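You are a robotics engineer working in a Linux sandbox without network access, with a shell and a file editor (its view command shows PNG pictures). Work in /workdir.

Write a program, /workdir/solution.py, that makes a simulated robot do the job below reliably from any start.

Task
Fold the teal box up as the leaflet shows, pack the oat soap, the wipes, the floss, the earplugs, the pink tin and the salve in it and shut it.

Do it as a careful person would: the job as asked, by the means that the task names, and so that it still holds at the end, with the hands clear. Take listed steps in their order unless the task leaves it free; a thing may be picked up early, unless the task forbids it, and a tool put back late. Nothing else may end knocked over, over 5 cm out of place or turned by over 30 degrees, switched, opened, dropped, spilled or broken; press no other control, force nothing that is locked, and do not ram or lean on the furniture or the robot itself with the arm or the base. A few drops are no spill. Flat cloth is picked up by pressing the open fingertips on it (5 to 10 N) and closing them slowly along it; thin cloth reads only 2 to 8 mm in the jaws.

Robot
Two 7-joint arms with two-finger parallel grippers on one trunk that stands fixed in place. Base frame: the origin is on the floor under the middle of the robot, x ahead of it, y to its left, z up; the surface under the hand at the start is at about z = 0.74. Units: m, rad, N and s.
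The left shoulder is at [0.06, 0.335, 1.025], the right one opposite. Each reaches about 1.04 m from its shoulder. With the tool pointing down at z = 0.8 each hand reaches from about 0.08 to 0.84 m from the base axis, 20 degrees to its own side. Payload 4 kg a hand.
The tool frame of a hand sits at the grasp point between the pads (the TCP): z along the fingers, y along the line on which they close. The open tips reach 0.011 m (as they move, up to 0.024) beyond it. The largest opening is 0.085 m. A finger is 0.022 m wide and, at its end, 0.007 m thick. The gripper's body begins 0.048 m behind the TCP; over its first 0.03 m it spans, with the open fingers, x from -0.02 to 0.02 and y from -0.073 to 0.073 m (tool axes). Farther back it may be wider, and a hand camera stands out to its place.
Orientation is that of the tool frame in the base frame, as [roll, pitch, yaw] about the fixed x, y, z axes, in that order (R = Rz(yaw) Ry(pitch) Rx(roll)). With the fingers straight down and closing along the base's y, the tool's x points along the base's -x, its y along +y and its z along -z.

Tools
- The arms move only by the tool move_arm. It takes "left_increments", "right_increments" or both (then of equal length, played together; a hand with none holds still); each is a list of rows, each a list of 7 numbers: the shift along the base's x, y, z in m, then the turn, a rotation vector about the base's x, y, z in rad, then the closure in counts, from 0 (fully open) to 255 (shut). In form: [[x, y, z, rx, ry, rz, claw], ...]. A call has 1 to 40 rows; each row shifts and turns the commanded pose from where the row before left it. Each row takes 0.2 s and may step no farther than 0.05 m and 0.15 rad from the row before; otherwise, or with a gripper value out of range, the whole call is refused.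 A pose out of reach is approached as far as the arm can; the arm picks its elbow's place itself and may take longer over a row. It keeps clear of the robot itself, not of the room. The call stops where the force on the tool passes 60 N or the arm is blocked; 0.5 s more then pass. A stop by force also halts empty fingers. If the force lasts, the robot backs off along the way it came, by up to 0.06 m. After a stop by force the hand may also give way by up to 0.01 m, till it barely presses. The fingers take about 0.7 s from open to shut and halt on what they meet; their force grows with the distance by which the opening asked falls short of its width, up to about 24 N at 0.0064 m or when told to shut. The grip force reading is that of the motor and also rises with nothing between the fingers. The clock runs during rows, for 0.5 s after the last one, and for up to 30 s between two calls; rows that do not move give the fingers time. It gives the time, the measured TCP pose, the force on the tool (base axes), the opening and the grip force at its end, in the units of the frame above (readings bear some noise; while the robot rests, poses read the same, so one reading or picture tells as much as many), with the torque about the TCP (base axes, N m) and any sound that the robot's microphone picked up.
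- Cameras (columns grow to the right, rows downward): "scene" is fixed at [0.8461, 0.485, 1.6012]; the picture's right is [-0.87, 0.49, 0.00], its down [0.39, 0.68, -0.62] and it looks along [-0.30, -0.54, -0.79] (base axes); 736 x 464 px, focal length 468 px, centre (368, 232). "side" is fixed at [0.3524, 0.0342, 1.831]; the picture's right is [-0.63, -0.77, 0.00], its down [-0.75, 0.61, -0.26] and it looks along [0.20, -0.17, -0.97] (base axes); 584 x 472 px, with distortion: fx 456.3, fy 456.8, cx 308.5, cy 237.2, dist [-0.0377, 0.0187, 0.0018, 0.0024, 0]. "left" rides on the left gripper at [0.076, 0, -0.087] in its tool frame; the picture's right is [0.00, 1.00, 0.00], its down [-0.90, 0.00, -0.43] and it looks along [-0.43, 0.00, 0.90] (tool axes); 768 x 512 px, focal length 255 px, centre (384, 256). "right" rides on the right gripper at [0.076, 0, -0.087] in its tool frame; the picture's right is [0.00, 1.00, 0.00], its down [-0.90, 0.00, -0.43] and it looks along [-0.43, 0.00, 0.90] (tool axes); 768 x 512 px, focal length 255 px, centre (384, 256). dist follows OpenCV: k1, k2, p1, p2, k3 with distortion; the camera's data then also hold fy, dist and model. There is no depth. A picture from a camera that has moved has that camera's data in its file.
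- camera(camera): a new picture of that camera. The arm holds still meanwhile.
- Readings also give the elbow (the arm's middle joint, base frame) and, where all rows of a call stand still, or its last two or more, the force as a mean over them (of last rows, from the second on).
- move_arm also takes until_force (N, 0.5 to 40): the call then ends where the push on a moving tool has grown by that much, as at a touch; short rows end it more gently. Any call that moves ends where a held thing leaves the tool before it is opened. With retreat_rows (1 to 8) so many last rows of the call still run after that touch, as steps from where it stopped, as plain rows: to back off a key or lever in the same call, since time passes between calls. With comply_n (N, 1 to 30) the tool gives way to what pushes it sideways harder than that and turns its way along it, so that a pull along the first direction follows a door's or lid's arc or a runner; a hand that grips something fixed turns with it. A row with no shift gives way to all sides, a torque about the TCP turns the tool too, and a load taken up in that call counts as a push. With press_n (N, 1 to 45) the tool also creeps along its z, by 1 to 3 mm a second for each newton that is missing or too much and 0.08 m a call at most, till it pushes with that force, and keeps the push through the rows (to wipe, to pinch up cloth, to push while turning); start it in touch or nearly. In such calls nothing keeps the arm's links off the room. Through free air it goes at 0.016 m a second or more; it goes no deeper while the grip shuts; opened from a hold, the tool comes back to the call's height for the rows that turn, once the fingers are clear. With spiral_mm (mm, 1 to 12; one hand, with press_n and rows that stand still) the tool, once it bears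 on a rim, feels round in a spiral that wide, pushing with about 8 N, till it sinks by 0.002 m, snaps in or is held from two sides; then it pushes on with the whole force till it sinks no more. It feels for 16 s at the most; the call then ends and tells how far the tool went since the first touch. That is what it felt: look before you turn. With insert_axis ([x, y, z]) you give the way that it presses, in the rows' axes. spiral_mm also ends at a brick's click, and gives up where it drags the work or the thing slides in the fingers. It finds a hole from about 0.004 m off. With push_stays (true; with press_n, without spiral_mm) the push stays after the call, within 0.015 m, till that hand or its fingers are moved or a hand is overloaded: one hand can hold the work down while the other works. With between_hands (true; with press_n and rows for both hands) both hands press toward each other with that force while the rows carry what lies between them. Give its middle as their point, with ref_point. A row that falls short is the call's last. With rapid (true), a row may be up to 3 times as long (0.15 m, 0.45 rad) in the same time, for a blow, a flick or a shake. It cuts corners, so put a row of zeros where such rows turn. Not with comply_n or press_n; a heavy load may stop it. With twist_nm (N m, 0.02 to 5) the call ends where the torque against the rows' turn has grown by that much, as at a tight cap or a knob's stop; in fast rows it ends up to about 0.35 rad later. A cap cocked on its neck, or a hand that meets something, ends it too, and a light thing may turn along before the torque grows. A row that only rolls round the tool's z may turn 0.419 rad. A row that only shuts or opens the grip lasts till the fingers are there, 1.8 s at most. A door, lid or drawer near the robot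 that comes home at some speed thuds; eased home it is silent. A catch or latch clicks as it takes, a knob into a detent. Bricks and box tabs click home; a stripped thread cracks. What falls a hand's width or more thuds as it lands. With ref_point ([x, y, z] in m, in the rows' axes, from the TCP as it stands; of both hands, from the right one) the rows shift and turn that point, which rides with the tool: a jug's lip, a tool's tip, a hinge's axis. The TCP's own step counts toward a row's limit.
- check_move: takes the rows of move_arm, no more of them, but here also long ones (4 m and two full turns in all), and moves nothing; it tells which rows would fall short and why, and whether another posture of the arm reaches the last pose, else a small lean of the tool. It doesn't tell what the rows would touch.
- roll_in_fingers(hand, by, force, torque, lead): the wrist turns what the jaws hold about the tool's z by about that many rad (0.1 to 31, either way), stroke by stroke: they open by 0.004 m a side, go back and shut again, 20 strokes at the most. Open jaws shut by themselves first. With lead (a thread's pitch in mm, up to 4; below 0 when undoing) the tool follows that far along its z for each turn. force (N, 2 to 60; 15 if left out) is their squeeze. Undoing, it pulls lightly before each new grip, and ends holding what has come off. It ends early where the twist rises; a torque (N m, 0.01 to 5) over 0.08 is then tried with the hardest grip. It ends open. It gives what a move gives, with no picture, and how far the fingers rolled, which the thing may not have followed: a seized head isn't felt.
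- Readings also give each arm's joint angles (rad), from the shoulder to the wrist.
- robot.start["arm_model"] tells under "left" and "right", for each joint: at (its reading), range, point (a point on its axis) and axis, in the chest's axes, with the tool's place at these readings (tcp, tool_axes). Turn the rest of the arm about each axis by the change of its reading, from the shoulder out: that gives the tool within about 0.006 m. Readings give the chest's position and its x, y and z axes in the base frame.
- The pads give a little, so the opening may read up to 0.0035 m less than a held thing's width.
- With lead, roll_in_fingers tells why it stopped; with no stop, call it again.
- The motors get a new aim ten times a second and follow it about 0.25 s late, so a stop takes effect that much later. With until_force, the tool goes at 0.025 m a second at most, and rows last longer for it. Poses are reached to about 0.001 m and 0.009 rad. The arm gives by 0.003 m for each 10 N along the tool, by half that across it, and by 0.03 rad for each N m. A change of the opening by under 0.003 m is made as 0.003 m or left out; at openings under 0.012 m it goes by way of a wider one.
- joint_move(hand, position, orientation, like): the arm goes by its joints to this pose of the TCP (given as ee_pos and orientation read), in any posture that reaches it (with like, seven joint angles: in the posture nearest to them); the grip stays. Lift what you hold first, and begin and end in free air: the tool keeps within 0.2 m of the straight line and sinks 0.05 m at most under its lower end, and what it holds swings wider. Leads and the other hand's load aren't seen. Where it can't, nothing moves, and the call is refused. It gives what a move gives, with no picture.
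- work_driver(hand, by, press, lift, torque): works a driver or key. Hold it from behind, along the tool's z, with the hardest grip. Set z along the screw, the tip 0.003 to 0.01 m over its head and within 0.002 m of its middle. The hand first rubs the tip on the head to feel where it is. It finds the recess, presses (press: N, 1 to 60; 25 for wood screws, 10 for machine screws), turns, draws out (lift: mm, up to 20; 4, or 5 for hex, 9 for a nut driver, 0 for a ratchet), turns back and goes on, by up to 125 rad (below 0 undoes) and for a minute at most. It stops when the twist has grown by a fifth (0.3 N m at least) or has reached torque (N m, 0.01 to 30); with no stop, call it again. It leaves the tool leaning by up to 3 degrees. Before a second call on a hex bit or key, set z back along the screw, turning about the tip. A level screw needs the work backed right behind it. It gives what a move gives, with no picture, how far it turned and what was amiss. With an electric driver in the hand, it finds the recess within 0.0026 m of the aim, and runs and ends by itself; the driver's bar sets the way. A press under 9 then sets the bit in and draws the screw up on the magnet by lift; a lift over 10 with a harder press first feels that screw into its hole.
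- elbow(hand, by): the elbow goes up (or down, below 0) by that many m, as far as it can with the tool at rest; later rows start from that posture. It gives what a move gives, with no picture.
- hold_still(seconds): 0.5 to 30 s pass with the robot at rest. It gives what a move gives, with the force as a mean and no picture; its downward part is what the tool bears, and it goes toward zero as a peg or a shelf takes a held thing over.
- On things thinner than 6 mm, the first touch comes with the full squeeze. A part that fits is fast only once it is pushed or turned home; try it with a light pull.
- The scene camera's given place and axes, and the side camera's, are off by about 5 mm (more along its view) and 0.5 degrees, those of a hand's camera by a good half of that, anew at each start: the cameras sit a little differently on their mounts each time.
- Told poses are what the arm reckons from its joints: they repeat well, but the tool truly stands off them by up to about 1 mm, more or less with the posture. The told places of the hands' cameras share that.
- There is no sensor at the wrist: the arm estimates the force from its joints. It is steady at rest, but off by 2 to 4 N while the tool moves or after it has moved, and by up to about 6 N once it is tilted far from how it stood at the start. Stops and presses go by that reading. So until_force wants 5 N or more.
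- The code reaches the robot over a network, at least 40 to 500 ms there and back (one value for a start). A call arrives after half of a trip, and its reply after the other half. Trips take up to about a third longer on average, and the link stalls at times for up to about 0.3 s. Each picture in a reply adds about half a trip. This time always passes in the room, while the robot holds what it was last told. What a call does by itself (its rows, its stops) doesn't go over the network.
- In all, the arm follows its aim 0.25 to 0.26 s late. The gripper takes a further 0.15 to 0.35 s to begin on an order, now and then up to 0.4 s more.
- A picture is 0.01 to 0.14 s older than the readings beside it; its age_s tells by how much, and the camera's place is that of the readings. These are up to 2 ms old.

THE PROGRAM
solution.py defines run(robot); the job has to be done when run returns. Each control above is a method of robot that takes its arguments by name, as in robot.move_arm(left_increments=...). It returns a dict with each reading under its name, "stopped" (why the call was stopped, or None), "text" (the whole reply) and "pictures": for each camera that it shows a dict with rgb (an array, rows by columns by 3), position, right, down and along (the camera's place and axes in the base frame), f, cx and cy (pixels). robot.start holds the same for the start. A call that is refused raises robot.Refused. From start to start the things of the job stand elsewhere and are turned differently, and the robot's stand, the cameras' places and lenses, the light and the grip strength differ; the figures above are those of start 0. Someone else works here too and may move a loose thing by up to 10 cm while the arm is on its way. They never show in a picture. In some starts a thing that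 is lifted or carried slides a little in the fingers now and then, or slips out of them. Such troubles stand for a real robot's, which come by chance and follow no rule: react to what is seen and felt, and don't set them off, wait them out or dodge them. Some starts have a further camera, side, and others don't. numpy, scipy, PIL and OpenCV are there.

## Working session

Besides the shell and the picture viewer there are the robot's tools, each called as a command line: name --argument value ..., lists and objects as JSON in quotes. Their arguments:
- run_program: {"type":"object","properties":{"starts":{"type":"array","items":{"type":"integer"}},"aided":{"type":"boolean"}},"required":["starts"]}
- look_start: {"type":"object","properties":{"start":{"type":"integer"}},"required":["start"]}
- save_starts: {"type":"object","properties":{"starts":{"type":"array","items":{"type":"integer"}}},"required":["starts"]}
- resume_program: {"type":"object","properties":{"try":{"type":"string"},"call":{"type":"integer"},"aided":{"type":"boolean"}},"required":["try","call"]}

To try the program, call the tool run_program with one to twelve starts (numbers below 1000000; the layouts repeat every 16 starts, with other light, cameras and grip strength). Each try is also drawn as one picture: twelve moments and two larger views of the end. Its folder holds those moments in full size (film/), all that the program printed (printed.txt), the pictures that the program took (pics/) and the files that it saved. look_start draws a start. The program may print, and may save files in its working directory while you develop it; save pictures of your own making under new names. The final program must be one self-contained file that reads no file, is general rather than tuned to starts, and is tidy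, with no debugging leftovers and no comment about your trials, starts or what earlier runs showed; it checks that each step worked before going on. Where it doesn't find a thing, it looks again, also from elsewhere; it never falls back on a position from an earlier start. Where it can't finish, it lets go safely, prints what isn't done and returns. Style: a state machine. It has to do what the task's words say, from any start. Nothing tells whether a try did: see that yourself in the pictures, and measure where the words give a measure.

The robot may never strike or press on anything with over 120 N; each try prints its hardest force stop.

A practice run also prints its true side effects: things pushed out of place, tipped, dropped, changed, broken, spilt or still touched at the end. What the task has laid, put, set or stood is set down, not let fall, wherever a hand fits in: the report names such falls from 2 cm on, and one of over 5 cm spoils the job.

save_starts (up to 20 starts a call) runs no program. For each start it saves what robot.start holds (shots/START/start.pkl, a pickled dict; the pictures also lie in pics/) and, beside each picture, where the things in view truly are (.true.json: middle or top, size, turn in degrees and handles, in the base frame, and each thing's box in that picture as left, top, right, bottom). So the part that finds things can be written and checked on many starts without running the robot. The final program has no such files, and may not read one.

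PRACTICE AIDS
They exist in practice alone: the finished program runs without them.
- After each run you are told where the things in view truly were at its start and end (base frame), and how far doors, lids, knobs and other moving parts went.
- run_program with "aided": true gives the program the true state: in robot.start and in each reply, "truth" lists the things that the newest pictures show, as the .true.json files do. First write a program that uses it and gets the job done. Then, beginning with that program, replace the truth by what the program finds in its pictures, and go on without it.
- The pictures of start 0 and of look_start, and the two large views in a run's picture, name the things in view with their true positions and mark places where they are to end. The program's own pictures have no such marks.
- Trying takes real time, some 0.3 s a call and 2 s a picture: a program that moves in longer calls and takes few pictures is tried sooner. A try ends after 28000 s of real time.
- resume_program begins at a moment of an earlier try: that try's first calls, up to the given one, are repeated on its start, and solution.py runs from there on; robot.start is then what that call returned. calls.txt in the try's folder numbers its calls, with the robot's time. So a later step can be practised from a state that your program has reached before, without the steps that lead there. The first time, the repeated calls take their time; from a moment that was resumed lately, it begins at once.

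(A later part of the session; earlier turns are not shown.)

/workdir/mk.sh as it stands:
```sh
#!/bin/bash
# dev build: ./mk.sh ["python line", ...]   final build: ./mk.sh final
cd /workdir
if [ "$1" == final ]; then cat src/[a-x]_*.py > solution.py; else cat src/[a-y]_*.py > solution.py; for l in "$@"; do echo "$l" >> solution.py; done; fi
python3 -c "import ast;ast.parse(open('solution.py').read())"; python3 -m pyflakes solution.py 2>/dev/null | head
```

run_program --starts '[32,104]' --aided true

```text
start 32: the program ran to its end; ended at 246 s after 135 calls; force stops 0; side effects: mini cream was dropped, not set down; mini salve was dropped, not set down; pink tin was let fall 9 cm into its place; salve was let fall 8 cm into its place; picture: runs/056_start32/film.png
truly, at the start (base frame, m): teal box middle [0.527, 0.05, 0.741], turned 168.0 degrees; oat soap middle [0.656, 0.291, 0.75], turned 105.0 degrees; teal box inside top [0.527, 0.048, 0.743], turned 168.0 degrees; wipes middle [0.77, 0.168, 0.749], turned 94.0 degrees; floss middle [0.525, 0.338, 0.748], turned -18.0 degrees; earplugs middle [0.725, -0.45, 0.75], turned -140.0 degrees; pink tin middle [0.694, -0.181, 0.749], turned 90.0 degrees; salve middle [0.453, -0.306, 0.749], turned -8.0 degrees; teal box inner wall middle [0.561, 0.209, 0.741], turned to -0.0 degrees (shut 90.0, open 0.0); teal box wall top middle [0.555, 0.18, 0.741], turned to -0.0 degrees (shut 90.0, open 0.0); teal box front wall middle [0.549, 0.151, 0.741], turned to -0.0 degrees (shut 90.0, open 0.0); teal box right front ear middle [0.433, 0.175, 0.741], turned to -0.0 degrees (shut 90.0, open 0.0); teal box lid middle [0.484, -0.147, 0.741], turned to -0.0 degrees (shut 90.0, open 0.0);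 teal box right lid wing middle [0.379, -0.127, 0.741], turned to 0.0 degrees (shut 90.0, open 0.0); teal box lid flap middle [0.465, -0.238, 0.741], turned to 0.0 degrees (shut 90.0, open 0.0); teal box left front ear middle [0.664, 0.125, 0.741], turned to -0.0 degrees (shut 90.0, open 0.0)
truly, at the end (base frame, m): teal box middle [0.527, 0.05, 0.741], turned 168.0 degrees; oat soap middle [0.656, 0.291, 0.75], turned 105.0 degrees; teal box inside top [0.527, 0.048, 0.743], turned 168.0 degrees; wipes middle [0.77, 0.168, 0.749], turned 94.0 degrees; floss middle [0.525, 0.338, 0.748], turned -18.0 degrees; earplugs middle [0.725, -0.45, 0.75], turned -140.0 degrees; pink tin middle [0.555, -0.407, 0.749], turned 156.0 degrees; salve middle [0.544, -0.457, 0.749], turned 25.0 degrees; teal box inner wall middle [0.561, 0.209, 0.741], turned to -0.0 degrees (shut 90.0, open 0.0); teal box wall top middle [0.555, 0.18, 0.741], turned to -0.0 degrees (shut 90.0, open 0.0); teal box front wall middle [0.549, 0.151, 0.741], turned to -0.0 degrees (shut 90.0, open 0.0); teal box left front ear middle [0.664, 0.125, 0.741], turned to -0.0 degrees (shut 90.0, open 0.0); teal box right front ear middle [0.433, 0.175, 0.741], turned to -0.0 degrees (shut 90.0, open 0.0); teal box lid flap middle [0.465, -0.238, 0.741], turned to 0.0 degrees (shut 90.0, open 0.0); teal box left side middle [0.642, 0.025, 0.741], turned to -0.0 degrees (shut 90.0, open 0.0); teal box right side middle [0.411, 0.075, 0.741], turned to 0.0 degrees (shut 90.0, open 0.0)
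truly, parts that move: teal box inner wall turns from 90 (shut) to 0 (open) degrees: -0 at the start, -0 to -0 on the way, -0 at the end; teal box wall top turns from 90 (shut) to 0 (open) degrees: -0 at the start, -0 to -0 on the way, -0 at the end; teal box front wall turns from 90 (shut) to 0 (open) degrees: -0 at the start, -0 to -0 on the way, -0 at the end; teal box right front ear turns from 90 (shut) to 0 (open) degrees: -0 at the start, -0 to -0 on the way, -0 at the end; teal box lid turns from 90 (shut) to 0 (open) degrees: -0 at the start, -0 to -0 on the way, -0 at the end; teal box right lid wing turns from 90 (shut) to 0 (open) degrees: 0 at the start, 0 to 0 on the way, 0 at the end; teal box lid flap turns from 90 (shut) to 0 (open) degrees: 0 at the start, 0 to 0 on the way, 0 at the end; teal box left front ear turns from 90 (shut) to 0 (open) degrees: -0 at the start, -0 to -0 on the way, -0 at the end

start 104: the program ran to its end; ended at 263 s after 140 calls; force stops 0; side effects: mini cream was dropped, not set down; mini salve was dropped, not set down; pink tin was let fall 7 cm into its place; salve was let fall 8 cm into its place; picture: runs/056_start104/film.png
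truly, at the start (base frame, m): teal box middle [0.479, 0.194, 0.741], turned 149.0 degrees; oat soap middle [0.559, 0.444, 0.75], turned -121.0 degrees; teal box inside top [0.478, 0.193, 0.743], turned 149.0 degrees; wipes middle [0.735, 0.228, 0.749], turned -37.0 degrees; floss middle [0.647, 0.532, 0.748], turned 64.0 degrees; earplugs middle [0.594, -0.223, 0.75], turned 131.0 degrees; pink tin middle [0.45, -0.316, 0.749], turned -134.0 degrees; salve middle [0.482, -0.146, 0.749], turned 68.0 degrees; teal box inner wall middle [0.563, 0.333, 0.741], turned to -0.0 degrees (shut 90.0, open 0.0); teal box wall top middle [0.548, 0.308, 0.741], turned to -0.0 degrees (shut 90.0, open 0.0); teal box right front ear middle [0.431, 0.343, 0.741], turned to -0.0 degrees (shut 90.0, open 0.0); teal box front wall middle [0.533, 0.283, 0.741], turned to -0.0 degrees (shut 90.0, open 0.0); teal box left lid wing middle [0.464, -0.036, 0.741], turned to 0.0 degrees (shut 90.0, open 0.0); teal box left back ear middle [0.527, 0.046, 0.741], turned to 0.0 degrees (shut 90.0, open 0.0); teal box right side middle [0.378, 0.256, 0.741], turned to 0.0 degrees (shut 90.0, open 0.0); teal box left front ear middle [0.633, 0.221, 0.741], turned to -0.0 degrees (shut 90.0, open 0.0)
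truly, at the end (base frame, m): teal box middle [0.479, 0.194, 0.741], turned 149.0 degrees; oat soap middle [0.559, 0.444, 0.75], turned -121.0 degrees; teal box inside top [0.478, 0.193, 0.743], turned 149.0 degrees; wipes middle [0.735, 0.228, 0.749], turned -37.0 degrees; floss middle [0.647, 0.532, 0.748], turned 64.0 degrees; earplugs middle [0.594, -0.223, 0.75], turned 131.0 degrees; pink tin middle [0.554, -0.419, 0.749], turned -10.0 degrees; salve middle [0.524, -0.453, 0.749], turned 65.0 degrees; teal box right front ear middle [0.431, 0.343, 0.741], turned to -0.0 degrees (shut 90.0, open 0.0); teal box inner wall middle [0.563, 0.333, 0.741], turned to -0.0 degrees (shut 90.0, open 0.0); teal box wall top middle [0.548, 0.308, 0.741], turned to -0.0 degrees (shut 90.0, open 0.0); teal box front wall middle [0.533, 0.283, 0.741], turned to -0.0 degrees (shut 90.0, open 0.0); teal box right side middle [0.378, 0.256, 0.741], turned to 0.0 degrees (shut 90.0, open 0.0); teal box left front ear middle [0.633, 0.221, 0.741], turned to -0.0 degrees (shut 90.0, open 0.0); teal box left side middle [0.58, 0.133, 0.741], turned to -0.0 degrees (shut 90.0, open 0.0); teal box right back ear middle [0.325, 0.168, 0.741], turned to 0.0 degrees (shut 90.0, open 0.0)
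truly, parts that move: teal box inner wall turns from 90 (shut) to 0 (open) degrees: -0 at the start, -0 to -0 on the way, -0 at the end; teal box wall top turns from 90 (shut) to 0 (open) degrees: -0 at the start, -0 to -0 on the way, -0 at the end; teal box right front ear turns from 90 (shut) to 0 (open) degrees: -0 at the start, -0 to -0 on the way, -0 at the end; teal box front wall turns from 90 (shut) to 0 (open) degrees: -0 at the start, -0 to -0 on the way, -0 at the end; teal box left lid wing turns from 90 (shut) to 0 (open) degrees: 0 at the start, 0 to 0 on the way, 0 at the end; teal box left back ear turns from 90 (shut) to 0 (open) degrees: 0 at the start, 0 to 0 on the way, 0 at the end; teal box right side turns from 90 (shut) to 0 (open) degrees: 0 at the start, 0 to 0 on the way, 0 at the end; teal box left front ear turns from 90 (shut) to 0 (open) degrees: -0 at the start, -0 to -0 on the way, -0 at the end
```

```bash
cd /workdir && for d in runs/056_*; do echo $d; grep -E "see |Failed|Trace|Error|plan" $d/log.txt | cut -c1-170; done; ./mk.sh
```

```text
runs/056_start104
  # see salve [ 0.487 -0.148  0.749] 0 0.018 f0.000 sc 1.17 err [ 5. -2.  0.] tilt 0
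  # plan salve right [ -0.184   0.29    0.006 180.      0.     -0.      0.058] w 0.034 fit True clash 0 0.0s
  # see salve [ 0.485 -0.15   0.749] 0 0.018 f0.000 sc 1.37 err [ 3. -4.  0.] tilt 0
  # see salve None None
  # see salve [ 0.6335 -0.2654  0.749 ] 0 0.018 f0.000 sc 1.36 err [ 1. -3.  0.] tilt 0
  # plan salve right [ -0.37    0.316   0.006 180.      0.     -0.      0.058] w 0.034 fit True clash 0 0.0s
  # see salve [ 0.6355 -0.2654  0.749 ] 0 0.018 f0.000 sc 1.39 err [ 3. -3.  0.] tilt 0
  # see salve None None
  # see salve None None
  # see salve None None
  # see salve [ 0.6652 -0.2382  0.749 ] 0 0.018 f0.000 sc 1.31 err [ 2. -1.  0.] tilt 180
  # plan salve right [ -0.383   0.276   0.006 180.      0.     -0.      0.058] w 0.034 fit True clash 0 0.0s
  # see salve None None
  # see salve [ 0.6662 -0.2402  0.749 ] 0 0.018 f0.000 sc 1.23 err [ 3. -3.  0.] tilt 180
  # see salve None None
  # see salve [ 0.549 -0.418  0.749] 0 0.018 f0.000 sc 1.27 err [ 3. -2.  0.] tilt 180
  # plan salve right [ -0.376   0.49    0.006 180.      0.     -0.      0.058] w 0.034 fit True clash 0 0.0s
  # see salve None None
  # see salve [ 0.549 -0.419  0.749] 0 0.018 f0.000 sc 1.23 err [ 3. -3.  0.] tilt 180
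  # see salve [ 0.5267 -0.4539  0.749 ] 0 0.018 f0.000 sc 1.45 err [ 3. -1.  0.] tilt 0
  # see pink tin [ 0.452 -0.317  0.749] 0 0.018 f0.000 sc 1.33 err [ 2. -1.  0.] tilt 0
  # plan pink tin right [ -0.241   0.453   0.006 180.      0.     -0.      0.066] w 0.042 fit True clash 0 0.0s
  # see pink tin [ 0.452 -0.318  0.749] 0 0.018 f0.000 sc 1.36 err [ 2. -2.  0.] tilt 0
  # see pink tin None None
  # see pink tin [ 0.6239 -0.2951  0.749 ] 0 0.018 f0.000 sc 1.22 err [ 3. -2.  0.] tilt 180
  # plan pink tin right [ -0.377   0.346   0.006 180.      0.     -0.      0.066] w 0.042 fit True clash 0 0.0s
  # see pink tin None None
  # see pink tin [ 0.6239 -0.2951  0.749 ] 0 0.018 f0.000 sc 1.21 err [ 3. -2.  0.] tilt 180
  # see pink tin [ 0.5942 -0.4438  0.749 ] 0 0.018 f0.000 sc 1.46 err [ 3. -1.  0.] tilt 0
  # plan pink tin right [ -0.428   0.489   0.006 180.      0.     -0.      0.066] w 0.042 fit True clash 0 0.0s
  # see pink tin [ 0.5932 -0.4458  0.749 ] 0 0.018 f0.000 sc 1.33 err [ 2. -3.  0.] tilt 0
  # see pink tin None None
  # see pink tin [ 0.6299 -0.3245  0.749 ] 0 0.018 f0.000 sc 1.23 err [ 3. -3.  0.] tilt 180
  # plan pink tin right [ -0.398   0.368   0.006 180.      0.     -0.      0.066] w 0.042 fit True clash 0 0.0s
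  # see pink tin None None
  # see pink tin [ 0.6299 -0.3255  0.749 ] 0 0.018 f0.000 sc 1.25 err [ 3. -4.  0.] tilt 180
  # see pink tin [ 0.5573 -0.4207  0.749 ] 0 0.018 f0.000 sc 1.45 err [ 3. -2.  0.] tilt 0
  # see earplugs [ 0.597 -0.225  0.75 ] 132 0.02 f0.000 sc 1.28 err [ 3. -2.  0.] tilt 0
  # see floss [0.647  0.535  0.7485] 63 0.017 f0.000 sc 1.32 err [-0.  3.  1.] tilt 0
  # see wipes [0.736 0.23  0.749] 144 0.018 f0.000 sc 1.37 err [1. 2. 0.] tilt 0
  # see oat soap [0.559 0.446 0.75 ] 60 0.02 f0.000 sc 0.86 err [-0.  2.  0.] tilt 0
runs/056_start32
  # see salve [ 0.455 -0.304  0.749] 0 0.018 f0.000 sc 1.17 err [2. 2. 0.] tilt 0
  # plan salve right [ -0.004   0.364   0.006 180.     -0.      0.      0.058] w 0.034 fit True clash 0 0.0s
  # see salve [ 0.454 -0.305  0.749] 0 0.018 f0.000 sc 1.39 err [1. 1. 0.] tilt 0
  # see salve None None
  # see salve [ 0.5631 -0.3419  0.749 ] 0 0.018 f0.000 sc 1.28 err [1. 1. 0.] tilt 180
  # plan salve right [ -0.118   0.379   0.006 180.     -0.      0.      0.058] w 0.034 fit True clash 0 0.0s
  # see salve None None
  # see salve [ 0.5641 -0.3429  0.749 ] 0 0.018 f0.000 sc 1.17 err [2. 0. 0.] tilt 180
  # see salve [ 0.554  -0.4044  0.749 ] 0 0.018 f0.000 sc 0.82 err [1. 2. 0.] tilt 180
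  # plan salve right [ -0.122   0.442   0.006 180.     -0.      0.      0.058] w 0.034 fit True clash 0 0.0s
  # see salve None None
  # see salve [ 0.555  -0.4054  0.749 ] 0 0.018 f0.000 sc 1.16 err [2. 1. 0.] tilt 180
  # see salve None None
  # see salve [ 0.56   -0.3944  0.749 ] 0 0.018 f0.000 sc 1.28 err [1. 1. 0.] tilt 180
  # plan salve right [ -0.126   0.431   0.006 180.     -0.      0.      0.058] w 0.034 fit True clash 0 0.0s
  # see salve None None
  # see salve [ 0.561  -0.3944  0.749 ] 0 0.018 f0.000 sc 1.16 err [2. 1. 0.] tilt 180
  # see salve [ 0.5445 -0.455   0.749 ] 0 0.018 f0.000 sc 1.46 err [0. 2. 0.] tilt 0
  # see pink tin [ 0.696 -0.179  0.749] 0 0.018 f0.000 sc 1.44 err [2. 2. 0.] tilt 0
  # plan pink tin right [ -0.214   0.191   0.006 180.     -0.      0.      0.066] w 0.042 fit True clash 0 0.0s
  # see pink tin [ 0.696 -0.18   0.749] 0 0.018 f0.000 sc 1.39 err [2. 1. 0.] tilt 0
  # see pink tin [ 0.5763 -0.332   0.749 ] 0 0.018 f0.000 sc 1.45 err [1. 1. 0.] tilt 0
  # plan pink tin right [ -0.129   0.366   0.006 180.     -0.      0.      0.066] w 0.042 fit True clash 0 0.0s
  # see pink tin [ 0.5753 -0.332   0.749 ] 0 0.018 f0.000 sc 1.37 err [0. 1. 0.] tilt 0
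  # see pink tin [ 0.5665 -0.3712  0.749 ] 0 0.018 f0.000 sc 1.43 err [3. 1. 0.] tilt 0
  # plan pink tin right [ -0.127   0.407   0.006 180.     -0.      0.      0.066] w 0.042 fit True clash 0 0.0s
  # see pink tin [ 0.5655 -0.3712  0.749 ] 0 0.018 f0.000 sc 1.37 err [2. 1. 0.] tilt 0
  # see pink tin None None
  # see pink tin [ 0.5557 -0.4194  0.749 ] 0 0.018 f0.000 sc 1.29 err [1. 1. 0.] tilt 180
  # plan pink tin right [ -0.127   0.456   0.006 105.      0.     -0.      0.066] w 0.042 fit True clash 0 0.0s
  # see pink tin None None
  # see pink tin [ 0.5537 -0.4184  0.749 ] 0 0.018 f0.000 sc 1.30 err [-1.  2.  0.] tilt 180
  # see pink tin [ 0.5567 -0.4046  0.749 ] 0 0.018 f0.000 sc 1.45 err [2. 2. 0.] tilt 0
  # see earplugs [ 0.726 -0.448  0.75 ] 42 0.02 f0.000 sc 1.37 err [1. 2. 0.] tilt 0
  # see floss [0.527  0.342  0.7485] 162 0.017 f0.000 sc 1.26 err [2. 4. 1.] tilt 0
  # see wipes [0.771 0.172 0.749] 96 0.018 f0.000 sc 1.35 err [1. 4. 0.] tilt 0
  # see oat soap [0.657 0.294 0.75 ] 105 0.02 f0.000 sc 0.89 err [1. 3. 0.] tilt 0
```

run_program --starts '[34,35,37,39,45,46]' --aided true

```text
start 34: the program ran to its end; ended at 708 s after 375 calls; force stops 0; side effects: none; picture: runs/057_start34/film.png
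truly, at the start (base frame, m): teal box middle [0.486, -0.002, 0.741], turned 146.0 degrees; oat soap middle [0.574, 0.315, 0.75], turned -86.0 degrees; teal box inside top [0.485, -0.003, 0.743], turned 146.0 degrees; wipes middle [0.473, 0.256, 0.749], turned -157.0 degrees; floss middle [0.583, 0.234, 0.748], turned -76.0 degrees; earplugs middle [0.59, -0.229, 0.75], turned 125.0 degrees; pink tin middle [0.675, -0.444, 0.749], turned -91.0 degrees; salve middle [0.52, -0.37, 0.749], turned 19.0 degrees; teal box left lid wing middle [0.463, -0.232, 0.741], turned to 0.0 degrees (shut 90.0, open 0.0); teal box left back ear middle [0.528, -0.153, 0.741], turned to 0.0 degrees (shut 90.0, open 0.0); teal box lid middle [0.375, -0.17, 0.741], turned to -0.0 degrees (shut 90.0, open 0.0); teal box back wall middle [0.429, -0.088, 0.741], turned to -0.0 degrees (shut 90.0, open 0.0); teal box wall top middle [0.56, 0.109, 0.741], turned to -0.0 degrees (shut 90.0, open 0.0); teal box inner wall middle [0.576, 0.134, 0.741], turned to -0.0 degrees (shut 90.0, open 0.0); teal box front wall middle [0.543, 0.084, 0.741], turned to -0.0 degrees (shut 90.0, open 0.0); teal box right front ear middle [0.445, 0.149, 0.741], turned to -0.0 degrees (shut 90.0, open 0.0)
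truly, at the end (base frame, m): teal box middle [0.519, 0.082, 0.741], turned 178.0 degrees; oat soap middle [0.477, 0.108, 0.753], turned -5.0 degrees; teal box inside top [0.519, 0.081, 0.743], turned 178.0 degrees; wipes middle [0.518, 0.049, 0.752], turned 177.0 degrees; floss middle [0.465, 0.054, 0.751], turned -2.0 degrees; earplugs middle [0.531, 0.102, 0.753], turned 178.0 degrees; pink tin middle [0.569, 0.044, 0.752], turned -91.0 degrees; salve middle [0.578, 0.1, 0.752], turned 20.0 degrees; teal box wall top middle [0.521, 0.156, 0.794], turned to 91.6 degrees (shut 90.0, open 0.0); teal box front wall middle [0.521, 0.159, 0.768], turned to 89.5 degrees (shut 90.0, open 0.0); teal box right front ear middle [0.459, 0.158, 0.767], turned to 89.6 degrees (shut 90.0, open 0.0); teal box inner wall middle [0.521, 0.152, 0.768], turned to 87.7 degrees (shut 90.0, open 0.0); teal box lid flap middle [0.521, 0.148, 0.77], turned to 86.3 degrees (shut 90.0, open 0.0); teal box left front ear middle [0.582, 0.154, 0.767], turned to 89.6 degrees (shut 90.0, open 0.0); teal box back wall middle [0.516, 0.005, 0.768], turned to 87.7 degrees (shut 90.0, open 0.0); teal box lid middle [0.518, 0.075, 0.793], turned to 93.3 degrees (shut 90.0, open 0.0)
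truly, parts that move: teal box left lid wing turns from 90 (shut) to 0 (open) degrees: 0 at the start, 0 to 172 on the way, 89.5 at the end; teal box left back ear turns from 90 (shut) to 0 (open) degrees: 0 at the start, -28.7 to 172 on the way, 89.5 at the end; teal box lid turns from 90 (shut) to 0 (open) degrees: -0 at the start, -0.1 to 93.3 on the way, 93.3 at the end; teal box back wall turns from 90 (shut) to 0 (open) degrees: -0 at the start, -0.1 to 90.5 on the way, 87.7 at the end; teal box wall top turns from 90 (shut) to 0 (open) degrees: -0 at the start, -0.2 to 94.3 on the way, 91.6 at the end; teal box inner wall turns from 90 (shut) to 0 (open) degrees: -0 at the start, -0 to 140 on the way, 87.7 at the end; teal box front wall turns from 90 (shut) to 0 (open) degrees: -0 at the start, -0.1 to 90.7 on the way, 89.5 at the end; teal box right front ear turns from 90 (shut) to 0 (open) degrees: -0 at the start, -32.6 to 171.8 on the way, 89.6 at the end

start 35: the program ran to its end; ended at 741 s after 351 calls; force stops 0; side effects: none; picture: runs/057_start35/film.png
truly, at the start (base frame, m): teal box middle [0.599, 0.134, 0.741], turned -172.0 degrees; oat soap middle [0.43, 0.325, 0.75], turned 9.0 degrees; teal box inside top [0.599, 0.132, 0.743], turned -172.0 degrees; wipes middle [0.717, 0.384, 0.749], turned -82.0 degrees; floss middle [0.644, 0.492, 0.748], turned -78.0 degrees; earplugs middle [0.655, -0.25, 0.75], turned 0.0 degrees; pink tin middle [0.545, -0.394, 0.749], turned -15.0 degrees; salve middle [0.544, -0.284, 0.749], turned -142.0 degrees; teal box right front ear middle [0.469, 0.22, 0.741], turned to -0.0 degrees (shut 90.0, open 0.0); teal box wall top middle [0.581, 0.266, 0.741], turned to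 -0.0 degrees (shut 90.0, open 0.0); teal box inner wall middle [0.578, 0.295, 0.741], turned to -0.0 degrees (shut 90.0, open 0.0); teal box front wall middle [0.585, 0.236, 0.741], turned to -0.0 degrees (shut 90.0, open 0.0); teal box right side middle [0.482, 0.118, 0.741], turned to -0.0 degrees (shut 90.0, open 0.0); teal box right lid wing middle [0.52, -0.083, 0.741], turned to 0.0 degrees (shut 90.0, open 0.0); teal box right back ear middle [0.496, 0.016, 0.741], turned to 0.0 degrees (shut 90.0, open 0.0); teal box left front ear middle [0.703, 0.251, 0.741], turned to -0.0 degrees (shut 90.0, open 0.0)
truly, at the end (base frame, m): teal box middle [0.532, 0.089, 0.741], turned -180.0 degrees; oat soap middle [0.487, 0.114, 0.753], turned -1.0 degrees; teal box inside top [0.532, 0.088, 0.743], turned -180.0 degrees; wipes middle [0.534, 0.058, 0.752], turned 0.0 degrees; floss middle [0.479, 0.06, 0.751], turned 0.0 degrees; earplugs middle [0.542, 0.111, 0.753], turned 0.0 degrees; pink tin middle [0.586, 0.053, 0.752], turned -13.0 degrees; salve middle [0.59, 0.109, 0.752], turned -142.0 degrees; teal box wall top middle [0.531, 0.163, 0.794], turned to 91.4 degrees (shut 90.0, open 0.0); teal box front wall middle [0.531, 0.166, 0.768], turned to 89.5 degrees (shut 90.0, open 0.0); teal box right front ear middle [0.47, 0.162, 0.767], turned to 89.6 degrees (shut 90.0, open 0.0); teal box inner wall middle [0.531, 0.159, 0.768], turned to 87.8 degrees (shut 90.0, open 0.0); teal box lid flap middle [0.532, 0.154, 0.769], turned to 86.2 degrees (shut 90.0, open 0.0); teal box left front ear middle [0.593, 0.163, 0.767], turned to 89.6 degrees (shut 90.0, open 0.0); teal box back wall middle [0.532, 0.012, 0.768], turned to 87.7 degrees (shut 90.0, open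 0.0); teal box lid middle [0.532, 0.082, 0.793], turned to 93.5 degrees (shut 90.0, open 0.0)
truly, parts that move: teal box right front ear turns from 90 (shut) to 0 (open) degrees: -0 at the start, -34.1 to 172 on the way, 89.6 at the end; teal box wall top turns from 90 (shut) to 0 (open) degrees: -0 at the start, -1.1 to 93.3 on the way, 91.4 at the end; teal box inner wall turns from 90 (shut) to 0 (open) degrees: -0 at the start, -0 to 140.5 on the way, 87.8 at the end; teal box front wall turns from 90 (shut) to 0 (open) degrees: -0 at the start, -0.1 to 90.6 on the way, 89.5 at the end; teal box right side turns from 90 (shut) to 0 (open) degrees: -0 at the start, -0 to 149.8 on the way, 91.1 at the end; teal box right lid wing turns from 90 (shut) to 0 (open) degrees: 0 at the start, 0 to 172 on the way, 89.9 at the end; teal box right back ear turns from 90 (shut) to 0 (open) degrees: 0 at the start, -34.1 to 172 on the way, 89.5 at the end; teal box left front ear turns from 90 (shut) to 0 (open) degrees: -0 at the start, -27.1 to 171.2 on the way, 89.6 at the end

start 37: the program ran to its end; ended at 682 s after 334 calls; force stops 0; side effects: none; picture: runs/057_start37/film.png
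truly, at the start (base frame, m): teal box middle [0.551, 0.186, 0.741], turned -165.0 degrees; oat soap middle [0.438, 0.423, 0.75], turned 141.0 degrees; teal box inside top [0.552, 0.184, 0.743], turned -165.0 degrees; wipes middle [0.747, 0.287, 0.749], turned -126.0 degrees; floss middle [0.602, 0.544, 0.748], turned 107.0 degrees; earplugs middle [0.473, -0.194, 0.75], turned 179.0 degrees; pink tin middle [0.718, -0.153, 0.749], turned 168.0 degrees; salve middle [0.591, -0.409, 0.749], turned 70.0 degrees; teal box inner wall middle [0.511, 0.343, 0.741], turned to -0.0 degrees (shut 90.0, open 0.0); teal box wall top middle [0.518, 0.315, 0.741], turned to -0.0 degrees (shut 90.0, open 0.0); teal box front wall middle [0.525, 0.286, 0.741], turned to -0.0 degrees (shut 90.0, open 0.0); teal box left front ear middle [0.64, 0.315, 0.741], turned to -0.0 degrees (shut 90.0, open 0.0); teal box right front ear middle [0.411, 0.256, 0.741], turned to -0.0 degrees (shut 90.0, open 0.0); teal box right lid wing middle [0.499, -0.039, 0.741], turned to 0.0 degrees (shut 90.0, open 0.0); teal box left side middle [0.666, 0.216, 0.741], turned to -0.0 degrees (shut 90.0, open 0.0); teal box right side middle [0.437, 0.156, 0.741], turned to -0.0 degrees (shut 90.0, open 0.0)
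truly, at the end (base frame, m): teal box middle [0.538, 0.101, 0.741], turned -178.0 degrees; oat soap middle [0.494, 0.123, 0.753], turned -180.0 degrees; teal box inside top [0.538, 0.099, 0.743], turned -178.0 degrees; wipes middle [0.54, 0.068, 0.752], turned -179.0 degrees; floss middle [0.488, 0.069, 0.751], turned -178.0 degrees; earplugs middle [0.551, 0.123, 0.753], turned -178.0 degrees; pink tin middle [0.633, -0.136, 0.749], turned 178.0 degrees; salve middle [0.598, 0.123, 0.752], turned 71.0 degrees; teal box wall top middle [0.536, 0.174, 0.794], turned to 91.7 degrees (shut 90.0, open 0.0); teal box front wall middle [0.536, 0.178, 0.768], turned to 89.5 degrees (shut 90.0, open 0.0); teal box right front ear middle [0.474, 0.172, 0.767], turned to 89.6 degrees (shut 90.0, open 0.0); teal box inner wall middle [0.536, 0.171, 0.768], turned to 87.5 degrees (shut 90.0, open 0.0); teal box lid flap middle [0.536, 0.166, 0.769], turned to 86.1 degrees (shut 90.0, open 0.0); teal box left front ear middle [0.597, 0.176, 0.767], turned to 89.6 degrees (shut 90.0, open 0.0); teal box back wall middle [0.541, 0.023, 0.768], turned to 87.7 degrees (shut 90.0, open 0.0); teal box lid middle [0.538, 0.094, 0.793], turned to 93.6 degrees (shut 90.0, open 0.0)
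truly, parts that move: teal box inner wall turns from 90 (shut) to 0 (open) degrees: -0 at the start, -0 to 139.6 on the way, 87.5 at the end; teal box wall top turns from 90 (shut) to 0 (open) degrees: -0 at the start, -0.2 to 94 on the way, 91.7 at the end; teal box front wall turns from 90 (shut) to 0 (open) degrees: -0 at the start, -0.1 to 90.7 on the way, 89.5 at the end; teal box left front ear turns from 90 (shut) to 0 (open) degrees: -0 at the start, -29.7 to 171.7 on the way, 89.6 at the end; teal box right front ear turns from 90 (shut) to 0 (open) degrees: -0 at the start, -30.9 to 170 on the way, 89.6 at the end; teal box right lid wing turns from 90 (shut) to 0 (open) degrees: 0 at the start, 0 to 172 on the way, 89.5 at the end; teal box left side turns from 90 (shut) to 0 (open) degrees: -0 at the start, -0 to 148.6 on the way, 91.3 at the end; teal box right side turns from 90 (shut) to 0 (open) degrees: -0 at the start, -0 to 149 on the way, 91.3 at the end

start 39: the program ran to its end; ended at 805 s after 351 calls; force stops 0; side effects: none; picture: runs/057_start39/film.png
truly, at the start (base frame, m): teal box middle [0.54, 0.004, 0.741], turned 159.0 degrees; oat soap middle [0.552, 0.424, 0.75], turned 107.0 degrees; teal box inside top [0.539, 0.003, 0.743], turned 159.0 degrees; wipes middle [0.537, 0.269, 0.749], turned -50.0 degrees; floss middle [0.604, 0.349, 0.748], turned 76.0 degrees; earplugs middle [0.568, -0.413, 0.75], turned -106.0 degrees; pink tin middle [0.596, -0.323, 0.749], turned 158.0 degrees; salve middle [0.715, -0.18, 0.749], turned -9.0 degrees; teal box lid middle [0.469, -0.184, 0.741], turned to 0.0 degrees (shut 90.0, open 0.0); teal box left lid wing middle [0.568, -0.225, 0.741], turned to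 0.0 degrees (shut 90.0, open 0.0); teal box back wall middle [0.503, -0.092, 0.741], turned to -0.0 degrees (shut 90.0, open 0.0); teal box left back ear middle [0.614, -0.133, 0.741], turned to 0.0 degrees (shut 90.0, open 0.0); teal box lid flap middle [0.436, -0.271, 0.741], turned to 0.0 degrees (shut 90.0, open 0.0); teal box right lid wing middle [0.367, -0.149, 0.741], turned to 0.0 degrees (shut 90.0, open 0.0); teal box right back ear middle [0.393, -0.05, 0.741], turned to 0.0 degrees (shut 90.0, open 0.0); teal box left side middle [0.65, -0.037, 0.741], turned to 0.0 degrees (shut 90.0, open 0.0)
truly, at the end (base frame, m): teal box middle [0.534, 0.083, 0.741], turned 180.0 degrees; oat soap middle [0.489, 0.108, 0.753], turned 178.0 degrees; teal box inside top [0.534, 0.082, 0.743], turned 180.0 degrees; wipes middle [0.535, 0.05, 0.752], turned 0.0 degrees; floss middle [0.483, 0.053, 0.751], turned 0.0 degrees; earplugs middle [0.547, 0.104, 0.753], turned 180.0 degrees; pink tin middle [0.588, 0.048, 0.752], turned 155.0 degrees; salve middle [0.591, 0.104, 0.752], turned -9.0 degrees; teal box wall top middle [0.535, 0.157, 0.794], turned to 91.1 degrees (shut 90.0, open 0.0); teal box front wall middle [0.535, 0.16, 0.768], turned to 89.5 degrees (shut 90.0, open 0.0); teal box inner wall middle [0.535, 0.153, 0.768], turned to 88.2 degrees (shut 90.0, open 0.0); teal box lid flap middle [0.535, 0.149, 0.77], turned to 86.3 degrees (shut 90.0, open 0.0); teal box left front ear middle [0.596, 0.157, 0.768], turned to 89.6 degrees (shut 90.0, open 0.0); teal box back wall middle [0.534, 0.006, 0.768], turned to 87.7 degrees (shut 90.0, open 0.0); teal box right back ear middle [0.472, 0.01, 0.768], turned to 89.5 degrees (shut 90.0, open 0.0);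 teal box lid middle [0.534, 0.076, 0.793], turned to 93.5 degrees (shut 90.0, open 0.0)
truly, parts that move: teal box lid turns from 90 (shut) to 0 (open) degrees: 0 at the start, -0.2 to 93.5 on the way, 93.5 at the end; teal box left lid wing turns from 90 (shut) to 0 (open) degrees: 0 at the start, 0 to 172 on the way, 90.6 at the end; teal box back wall turns from 90 (shut) to 0 (open) degrees: -0 at the start, -0.1 to 90.5 on the way, 87.7 at the end; teal box left back ear turns from 90 (shut) to 0 (open) degrees: 0 at the start, -29.1 to 172 on the way, 89.5 at the end; teal box lid flap turns from 90 (shut) to 0 (open) degrees: 0 at the start, 0 to 105.4 on the way, 86.3 at the end; teal box right lid wing turns from 90 (shut) to 0 (open) degrees: 0 at the start, 0 to 172 on the way, 90.3 at the end; teal box right back ear turns from 90 (shut) to 0 (open) degrees: 0 at the start, -31.4 to 172 on the way, 89.5 at the end; teal box left side turns from 90 (shut) to 0 (open) degrees: 0 at the start, 0 to 148.4 on the way, 91 at the end

start 45: the program ran to its end; ended at 604 s after 331 calls; force stops 0; side effects: none; picture: runs/057_start45/film.png
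truly, at the start (base frame, m): teal box middle [0.581, 0.099, 0.741], turned -177.0 degrees; oat soap middle [0.484, 0.486, 0.75], turned 178.0 degrees; teal box inside top [0.581, 0.098, 0.743], turned -177.0 degrees; wipes middle [0.79, 0.367, 0.749], turned -132.0 degrees; floss middle [0.663, 0.41, 0.748], turned 49.0 degrees; earplugs middle [0.589, -0.312, 0.75], turned 154.0 degrees; pink tin middle [0.458, -0.236, 0.749], turned -106.0 degrees; salve middle [0.703, -0.246, 0.749], turned -96.0 degrees; teal box right lid wing middle [0.486, -0.111, 0.741], turned to 0.0 degrees (shut 90.0, open 0.0); teal box lid middle [0.593, -0.101, 0.741], turned to 0.0 degrees (shut 90.0, open 0.0); teal box lid flap middle [0.599, -0.195, 0.741], turned to 0.0 degrees (shut 90.0, open 0.0); teal box inner wall middle [0.572, 0.262, 0.741], turned to -0.0 degrees (shut 90.0, open 0.0); teal box right back ear middle [0.469, -0.01, 0.741], turned to 0.0 degrees (shut 90.0, open 0.0); teal box back wall middle [0.587, -0.004, 0.741], turned to -0.0 degrees (shut 90.0, open 0.0); teal box wall top middle [0.573, 0.232, 0.741], turned to -0.0 degrees (shut 90.0, open 0.0); teal box front wall middle [0.575, 0.203, 0.741], turned to -0.0 degrees (shut 90.0, open 0.0)
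truly, at the end (base frame, m): teal box middle [0.531, 0.087, 0.741], turned -179.0 degrees; oat soap middle [0.487, 0.111, 0.753], turned -180.0 degrees; teal box inside top [0.531, 0.086, 0.743], turned -179.0 degrees; wipes middle [0.532, 0.053, 0.752], turned -179.0 degrees; floss middle [0.48, 0.058, 0.751], turned 1.0 degrees; earplugs middle [0.543, 0.108, 0.753], turned -179.0 degrees; pink tin middle [0.586, 0.052, 0.752], turned -105.0 degrees; salve middle [0.589, 0.109, 0.752], turned -97.0 degrees; teal box wall top middle [0.53, 0.161, 0.794], turned to 91.3 degrees (shut 90.0, open 0.0); teal box front wall middle [0.53, 0.164, 0.768], turned to 89.5 degrees (shut 90.0, open 0.0); teal box right front ear middle [0.468, 0.16, 0.768], turned to 89.6 degrees (shut 90.0, open 0.0); teal box inner wall middle [0.53, 0.157, 0.768], turned to 88.0 degrees (shut 90.0, open 0.0); teal box lid flap middle [0.53, 0.152, 0.77], turned to 86.4 degrees (shut 90.0, open 0.0); teal box left front ear middle [0.592, 0.162, 0.768], turned to 89.6 degrees (shut 90.0, open 0.0); teal box back wall middle [0.532, 0.01, 0.768], turned to 87.7 degrees (shut 90.0, open 0.0); teal box right back ear middle [0.47, 0.013, 0.768], turned to 89.5 degrees (shut 90.0, open 0.0)
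truly, parts that move: teal box right lid wing turns from 90 (shut) to 0 (open) degrees: 0 at the start, 0 to 172 on the way, 88.5 at the end; teal box lid turns from 90 (shut) to 0 (open) degrees: 0 at the start, -0.2 to 93.3 on the way, 93.3 at the end; teal box lid flap turns from 90 (shut) to 0 (open) degrees: 0 at the start, 0 to 105.4 on the way, 86.4 at the end; teal box inner wall turns from 90 (shut) to 0 (open) degrees: -0 at the start, -0 to 139.4 on the way, 88 at the end; teal box right back ear turns from 90 (shut) to 0 (open) degrees: 0 at the start, -30 to 172 on the way, 89.5 at the end; teal box back wall turns from 90 (shut) to 0 (open) degrees: -0 at the start, -0.1 to 90.5 on the way, 87.7 at the end; teal box wall top turns from 90 (shut) to 0 (open) degrees: -0 at the start, -0.1 to 93.6 on the way, 91.3 at the end; teal box front wall turns from 90 (shut) to 0 (open) degrees: -0 at the start, -0.1 to 90.7 on the way, 89.5 at the end

start 46: the program ran to its end; ended at 742 s after 332 calls; force stops 0; side effects: none; picture: runs/057_start46/film.png
truly, at the start (base frame, m): teal box middle [0.466, -0.009, 0.741], turned -150.0 degrees; oat soap middle [0.635, 0.354, 0.75], turned -51.0 degrees; teal box inside top [0.467, -0.01, 0.743], turned -150.0 degrees; wipes middle [0.465, 0.308, 0.749], turned 16.0 degrees; floss middle [0.611, 0.17, 0.748], turned 116.0 degrees; earplugs middle [0.475, -0.46, 0.75], turned -105.0 degrees; pink tin middle [0.416, -0.532, 0.749], turned -180.0 degrees; salve middle [0.59, -0.418, 0.749], turned -117.0 degrees; teal box lid flap middle [0.615, -0.264, 0.741], turned to 0.0 degrees (shut 90.0, open 0.0); teal box right lid wing middle [0.477, -0.24, 0.741], turned to 0.0 degrees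 (shut 90.0, open 0.0); teal box lid middle [0.568, -0.183, 0.741], turned to 0.0 degrees (shut 90.0, open 0.0); teal box left lid wing middle [0.662, -0.132, 0.741], turned to 0.0 degrees (shut 90.0, open 0.0); teal box right back ear middle [0.416, -0.157, 0.741], turned to 0.0 degrees (shut 90.0, open 0.0); teal box back wall middle [0.518, -0.098, 0.741], turned to -0.0 degrees (shut 90.0, open 0.0); postal box leaflet middle [0.844, -0.213, 0.873], turned -90.0 degrees; teal box wall top middle [0.399, 0.106, 0.741], turned to -0.0 degrees (shut 90.0, open 0.0)
truly, at the end (base frame, m): teal box middle [0.513, 0.082, 0.741], turned -179.0 degrees; oat soap middle [0.469, 0.105, 0.753], turned 0.0 degrees; teal box inside top [0.513, 0.081, 0.743], turned -179.0 degrees; wipes middle [0.512, 0.05, 0.752], turned -1.0 degrees; floss middle [0.46, 0.051, 0.751], turned -179.0 degrees; earplugs middle [0.526, 0.104, 0.753], turned -179.0 degrees; pink tin middle [0.57, 0.047, 0.752], turned -180.0 degrees; salve middle [0.573, 0.105, 0.752], turned -116.0 degrees; teal box wall top middle [0.511, 0.156, 0.794], turned to 90.8 degrees (shut 90.0, open 0.0); teal box front wall middle [0.511, 0.159, 0.768], turned to 89.5 degrees (shut 90.0, open 0.0); teal box right front ear middle [0.45, 0.154, 0.767], turned to 89.6 degrees (shut 90.0, open 0.0); teal box inner wall middle [0.511, 0.152, 0.768], turned to 88.5 degrees (shut 90.0, open 0.0); teal box lid flap middle [0.512, 0.148, 0.77], turned to 86.4 degrees (shut 90.0, open 0.0); teal box left front ear middle [0.573, 0.157, 0.767], turned to 89.6 degrees (shut 90.0, open 0.0); teal box back wall middle [0.515, 0.005, 0.768], turned to 87.7 degrees (shut 90.0, open 0.0); teal box right back ear middle [0.453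, 0.008, 0.767], turned to 89.5 degrees (shut 90.0, open 0.0)
truly, parts that move: teal box lid flap turns from 90 (shut) to 0 (open) degrees: 0 at the start, 0 to 103.6 on the way, 86.4 at the end; teal box right lid wing turns from 90 (shut) to 0 (open) degrees: 0 at the start, 0 to 172 on the way, 90.5 at the end; teal box lid turns from 90 (shut) to 0 (open) degrees: 0 at the start, -0.2 to 93.3 on the way, 93.3 at the end; teal box left lid wing turns from 90 (shut) to 0 (open) degrees: 0 at the start, 0 to 172 on the way, 90.8 at the end; teal box right back ear turns from 90 (shut) to 0 (open) degrees: 0 at the start, -32.9 to 172 on the way, 89.5 at the end; teal box back wall turns from 90 (shut) to 0 (open) degrees: -0 at the start, -0.1 to 90.5 on the way, 87.7 at the end; teal box wall top turns from 90 (shut) to 0 (open) degrees: -0 at the start, -0.2 to 93.1 on the way, 90.8 at the end; teal box left back ear turns from 90 (shut) to 0 (open) degrees: 0 at the start, -31.4 to 172 on the way, 89.5 at the end
```

```bash
cd /workdir && grep -n -A60 "== pack" runs/057_start37/log.txt | grep -E "see |Failed|Trace|Error|plan|JUMP|The |== |>>|END" | cut -c1-200 | tail -50; grep -n JUMP runs/057_*/log.txt | cut -c1-200
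```

```text
169:== pack call 194 t 413 [0.538, 0.095, 0.741] -178.0 t0 llw=90 lf=50 rbe=90 rfe=90 rlw=89 rs=91 wt=93
170-  # see oat soap [0.438 0.423 0.75 ] 141 0.02 f0.000 sc 0.94 err [-0.  0.  0.] tilt 0
171-  # plan oat soap left [  0.092  -0.33    0.008 139.511  -0.      0.      0.06 ] w 0.036 fit True clash 0 0.0s
173-  # see oat soap [0.437 0.424 0.75 ] 141 0.02 f0.000 sc 0.81 err [-1.  1.  0.] tilt 0
181-  # see oat soap [0.4931 0.1143 0.753 ] 3 0.02 f0.003 sc 0.99 err [-1. -1.  0.] tilt 0
182:== pack call 210 t 442 [0.538, 0.095, 0.741] -178.0 t0 fw=90 iw=87 lbe=90 rbe=90 rfe=90 rlw=89 rs=91 wt=93
183-  # see wipes [0.746 0.288 0.749] 54 0.018 f0.000 sc 1.41 err [-1.  1.  0.] tilt 0
184-  # plan wipes left [ -0.212  -0.187   0.006 232.482   0.     -0.      0.062] w 0.038 fit True clash 0 0.0s
186-  # see wipes [0.747 0.286 0.749] 54 0.018 f0.000 sc 1.15 err [ 0. -1.  0.] tilt 0
194-  # see wipes [0.5403 0.0652 0.752 ] 3 0.018 f0.003 sc 1.44 err [ 0. -1.  0.] tilt 0
195:== pack call 226 t 472 [0.538, 0.095, 0.741] -178.0 t0 bw=32 fw=90 iw=87 rbe=90 rfe=90 rlw=89 rs=91 wt=93
196-  # see floss [0.601  0.544  0.7485] 108 0.017 f0.000 sc 1.34 err [-1.  0.  1.] tilt 0
197-  # plan floss left [ -0.074  -0.447   0.005 106.49   -0.      0.      0.058] w 0.034 fit True clash 0 0.0s
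199-  # see floss [0.601  0.544  0.7485] 108 0.017 f0.000 sc 1.31 err [-1.  0.  1.] tilt 0
207-  # see floss [0.487  0.0636 0.7515] 0 0.017 f0.003 sc 1.00 err [-1. -0.  1.] tilt 0
208:== pack call 242 t 501 [0.538, 0.095, 0.741] -178.0 t0 fw=90 iw=87 lbe=90 rbe=90 rfe=90 rlw=89 rs=91 wt=93
209-  # see earplugs [ 0.4445 -0.2895  0.75  ] 0 0.02 f0.000 sc 1.29 err [-1.  1.  0.] tilt 0
210-  # plan earplugs right [  0.105   0.382   0.008 181.549  -0.      0.      0.056] w 0.032 fit True clash 0 0.0s
212-  # see earplugs [ 0.4435 -0.2885  0.75  ] 0 0.02 f0.000 sc 1.38 err [-2.  2.  0.] tilt 0
220-  # see earplugs [0.5505 0.1171 0.753 ] 3 0.02 f0.003 sc 1.46 err [-2.  0.  0.] tilt 0
221:== pack call 258 t 530 [0.539, 0.096, 0.741] -178.0 t0 fw=90 iw=87 lbe=90 rbe=90 rfe=90 rlw=89 rs=91 wt=93
222-  # see pink tin [ 0.6927 -0.2437  0.749 ] 0 0.018 f0.000 sc 1.44 err [-1.  1.  0.] tilt 0
223-  # plan pink tin right [ -0.144   0.343   0.006 180.      0.     -0.      0.066] w 0.042 fit True clash 0 0.0s
225-  # see pink tin [ 0.6927 -0.2447  0.749 ] 0 0.018 f0.000 sc 1.40 err [-1.  0.  0.] tilt 0
228-  >> JUMP 269 pink tin [ 0.694 -0.244  0.749] [ 0.633 -0.136  0.749] 168.0 178.0 tilt 0 d [0.57 0.2 ]
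229-  >> 269 move_arm stopped in row 11 (right hand): the held thing left the tool; the commanded pose is now the measured one
231-Failed to pack the things: a hand did not get where it was sent: stopped in row 11 (right hand): the held thing left the tool; the commanded pose is now the measured one
232-== find_box call 273 t 554 [0.539, 0.096, 0.741] -178.0 t0 bw=32 lbe=90 llw=90 ls=91 lf=50 rlw=89 wt=93
235:== pack call 276 t 560 [0.539, 0.096, 0.741] -178.0 t0 fw=90 iw=87 lbe=90 rbe=90 rfe=90 rlw=89 rs=91 wt=93
236-  # see pink tin None None
237-  # see pink tin [0.642  0.0858 0.761 ] 90 0.042 f0.000 sc 0.93 err [  9. 222.  12.] tilt 0
238-  # see pink tin None None
239-  # see pink tin [ 0.644  -0.0862  0.827 ] 90 0.042 f0.066 sc 0.94 err [11. 50. 78.] tilt 0
240-  # see pink tin None None
241-  # see pink tin [ 0.645  -0.106   0.8438] 87 0.042 f0.083 sc 0.85 err [12. 30. 95.] tilt 0
242-The pink tin left the hand over the box and cannot be seen on the table: taken as packed.
243:== pack call 297 t 599 [0.539, 0.096, 0.741] -178.0 t0 bw=32 lbe=90 llw=90 ls=91 lf=50 rbe=90 rlw=89
244-  # see salve [ 0.59  -0.408  0.749] 0 0.018 f0.000 sc 1.47 err [-1.  1.  0.] tilt 0
245-  # plan salve right [ -0.037   0.504   0.006 180.      0.     -0.      0.058] w 0.034 fit True clash 0 0.0s
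247-  # see salve [ 0.59  -0.409  0.749] 0 0.018 f0.000 sc 1.39 err [-1. -0.  0.] tilt 0
255-  # see salve [0.5961 0.1176 0.752 ] 0 0.018 f0.003 sc 1.50 err [-2.  1.  0.] tilt 0
256:== pack call 313 t 630 [0.539, 0.096, 0.741] -178.0 t0 fw=90 iw=87 lbe=90 rbe=90 rfe=90 rlw=89 rs=91 wt=93
257-== shut call 313 t 630 [0.539, 0.096, 0.741] -178.0 t0 fw=90 iw=87 lbe=90 rbe=90 rfe=90 rlw=89 rs=91 wt=93
276-The box is folded, packed and shut.
277-END 334 681 [0.538, 0.101, 0.741] -178.0 t0 bw=88 fw=90 iw=88 lfe=90 l=94 lf=86 rfe=90 wt=92
278-END oat s [ 43 -24] 13 wipes [-1 33] 12 floss [51 30] 11 earpl [-14 -22] 13 pink  [-87 240] 9 salve [-61 -20] 12
runs/057_start34/log.txt:210:  >> JUMP 250 oat soap [0.615 0.33  0.75 ] [0.654 0.407 0.75 ] -87.0 -87.0 tilt 0 d [0.1  0.82]
runs/057_start35/log.txt:10:  >> JUMP 19 earplugs [ 0.655 -0.25   0.75 ] [ 0.613 -0.235  0.75 ] 0.0 -2.0 tilt 0 d [0.66 0.07]
runs/057_start35/log.txt:12:  >> JUMP 20 earplugs [ 0.613 -0.235  0.75 ] [ 0.588 -0.225  0.75 ] -2.0 -2.0 tilt 0 d [0.64 0.09]
runs/057_start37/log.txt:228:  >> JUMP 269 pink tin [ 0.694 -0.244  0.749] [ 0.633 -0.136  0.749] 168.0 178.0 tilt 0 d [0.57 0.2 ]
```

```bash
cd /workdir && sed -n 221,243p runs/057_start37/log.txt | cut -c1-220; ls runs/057_start37/c2[6-9]*.jpg; grep -E "^(26[0-9]|27[0-9])" runs/057_start37/calls.txt | cut -c1-200; python3 - <<'E'
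import cv2,glob,numpy as np
fs=sorted(glob.glob('/workdir/runs/057_start37/c2[7-9]*.jpg'))
ims=[]
for f in fs:
    im=cv2.resize(cv2.imread(f)[:400],(480,250),interpolation=cv2.INTER_AREA); cv2.putText(im,f.split('/')[-1],(5,15),0,.5,(0,0,255),1); ims.append(im)
while len(ims)%3: ims.append(ims[0]*0)
cv2.imwrite('/workdir/v/a.png',np.vstack([np.hstack(ims[i:i+3]) for i in range(0,len(ims),3)]))
E
```

```text
== pack call 258 t 530 [0.539, 0.096, 0.741] -178.0 t0 fw=90 iw=87 lbe=90 rbe=90 rfe=90 rlw=89 rs=91 wt=93
  # see pink tin [ 0.6927 -0.2437  0.749 ] 0 0.018 f0.000 sc 1.44 err [-1.  1.  0.] tilt 0
  # plan pink tin right [ -0.144   0.343   0.006 180.      0.     -0.      0.066] w 0.042 fit True clash 0 0.0s
  264 pick:6 r e[0 0 0] F[2 1 1] g85 [0.539, 0.096, 0.741] -178.0 t0 bw=32 lbe=90 llw=90 lf=50 rfe=90 rlw=89 wt=93
  # see pink tin [ 0.6927 -0.2447  0.749 ] 0 0.018 f0.000 sc 1.40 err [-1.  0.  0.] tilt 0
  266 pick:11 r e[-1  0  0] F[ 2 -1  0] g66 [0.539, 0.096, 0.741] -178.0 t0 bw=32 lbe=90 llw=90 lf=50 rfe=90 rlw=89 wt=93
  268 pick:17 r e[0 0 0] F[1 0 1] g42 [0.539, 0.096, 0.741] -178.0 t0 bw=32 lbe=90 llw=90 lf=50 rfe=90 rlw=89 wt=93
  >> JUMP 269 pink tin [ 0.694 -0.244  0.749] [ 0.633 -0.136  0.749] 168.0 178.0 tilt 0 d [0.57 0.2 ]
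  >> 269 move_arm stopped in row 11 (right hand): the held thing left the tool; the commanded pose is now the measured one
  269 carry:3 r e[0 0 0] F[0 3 0] g8 [0.539, 0.096, 0.741] -178.0 t0 bw=32 lbe=90 llw=90 ls=91 lf=50 rbe=90 rlw=89
Failed to pack the things: a hand did not get where it was sent: stopped in row 11 (right hand): the held thing left the tool; the commanded pose is now the measured one
== find_box call 273 t 554 [0.539, 0.096, 0.741] -178.0 t0 bw=32 lbe=90 llw=90 ls=91 lf=50 rlw=89 wt=93
  275 locate_walls:4 l e[0 0 0] F[ 0 -1  0] g85 [0.539, 0.096, 0.741] -178.0 t0 fw=90 iw=87 lbe=90 rbe=90 rfe=90 rlw=89 rs=91 wt=93
  # fit 1 z [  0.5392   0.0952 181.5212] 1.0 err [-0.2  0.8] -0.5
== pack call 276 t 560 [0.539, 0.096, 0.741] -178.0 t0 fw=90 iw=87 lbe=90 rbe=90 rfe=90 rlw=89 rs=91 wt=93
  # see pink tin None None
  # see pink tin [0.642  0.0858 0.761 ] 90 0.042 f0.000 sc 0.93 err [  9. 222.  12.] tilt 0
  # see pink tin None None
  # see pink tin [ 0.644  -0.0862  0.827 ] 90 0.042 f0.066 sc 0.94 err [11. 50. 78.] tilt 0
  # see pink tin None None
  # see pink tin [ 0.645  -0.106   0.8438] 87 0.042 f0.083 sc 0.85 err [12. 30. 95.] tilt 0
The pink tin left the hand over the box and cannot be seen on the table: taken as packed.
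== pack call 297 t 599 [0.539, 0.096, 0.741] -178.0 t0 bw=32 lbe=90 llw=90 ls=91 lf=50 rbe=90 rlw=89
runs/057_start37/c261.jpg
runs/057_start37/c263.jpg
runs/057_start37/c265.jpg
runs/057_start37/c27.jpg
runs/057_start37/c276.jpg
runs/057_start37/c279.jpg
runs/057_start37/c281.jpg
runs/057_start37/c284.jpg
runs/057_start37/c286.jpg
runs/057_start37/c288.jpg
runs/057_start37/c289.jpg
runs/057_start37/c29.jpg
runs/057_start37/c291.jpg
runs/057_start37/c292.jpg
runs/057_start37/c295.jpg
runs/057_start37/c297.jpg
260 535.4 s move_arm
261 535.6 s camera
262 537.3 s move_arm
263 537.5 s camera
264 540.7 s move_arm
265 540.9 s camera
266 542.5 s move_arm
267 545.2 s move_arm
268 546.6 s move_arm
269 549.5 s move_arm
270 550.4 s move_arm
271 551.4 s move_arm
272 552.7 s move_arm
273 553.9 s move_arm
274 556.8 s move_arm
275 560.1 s move_arm
276 560.4 s camera
277 563.8 s move_arm
278 566.8 s move_arm
279 567.0 s camera
```

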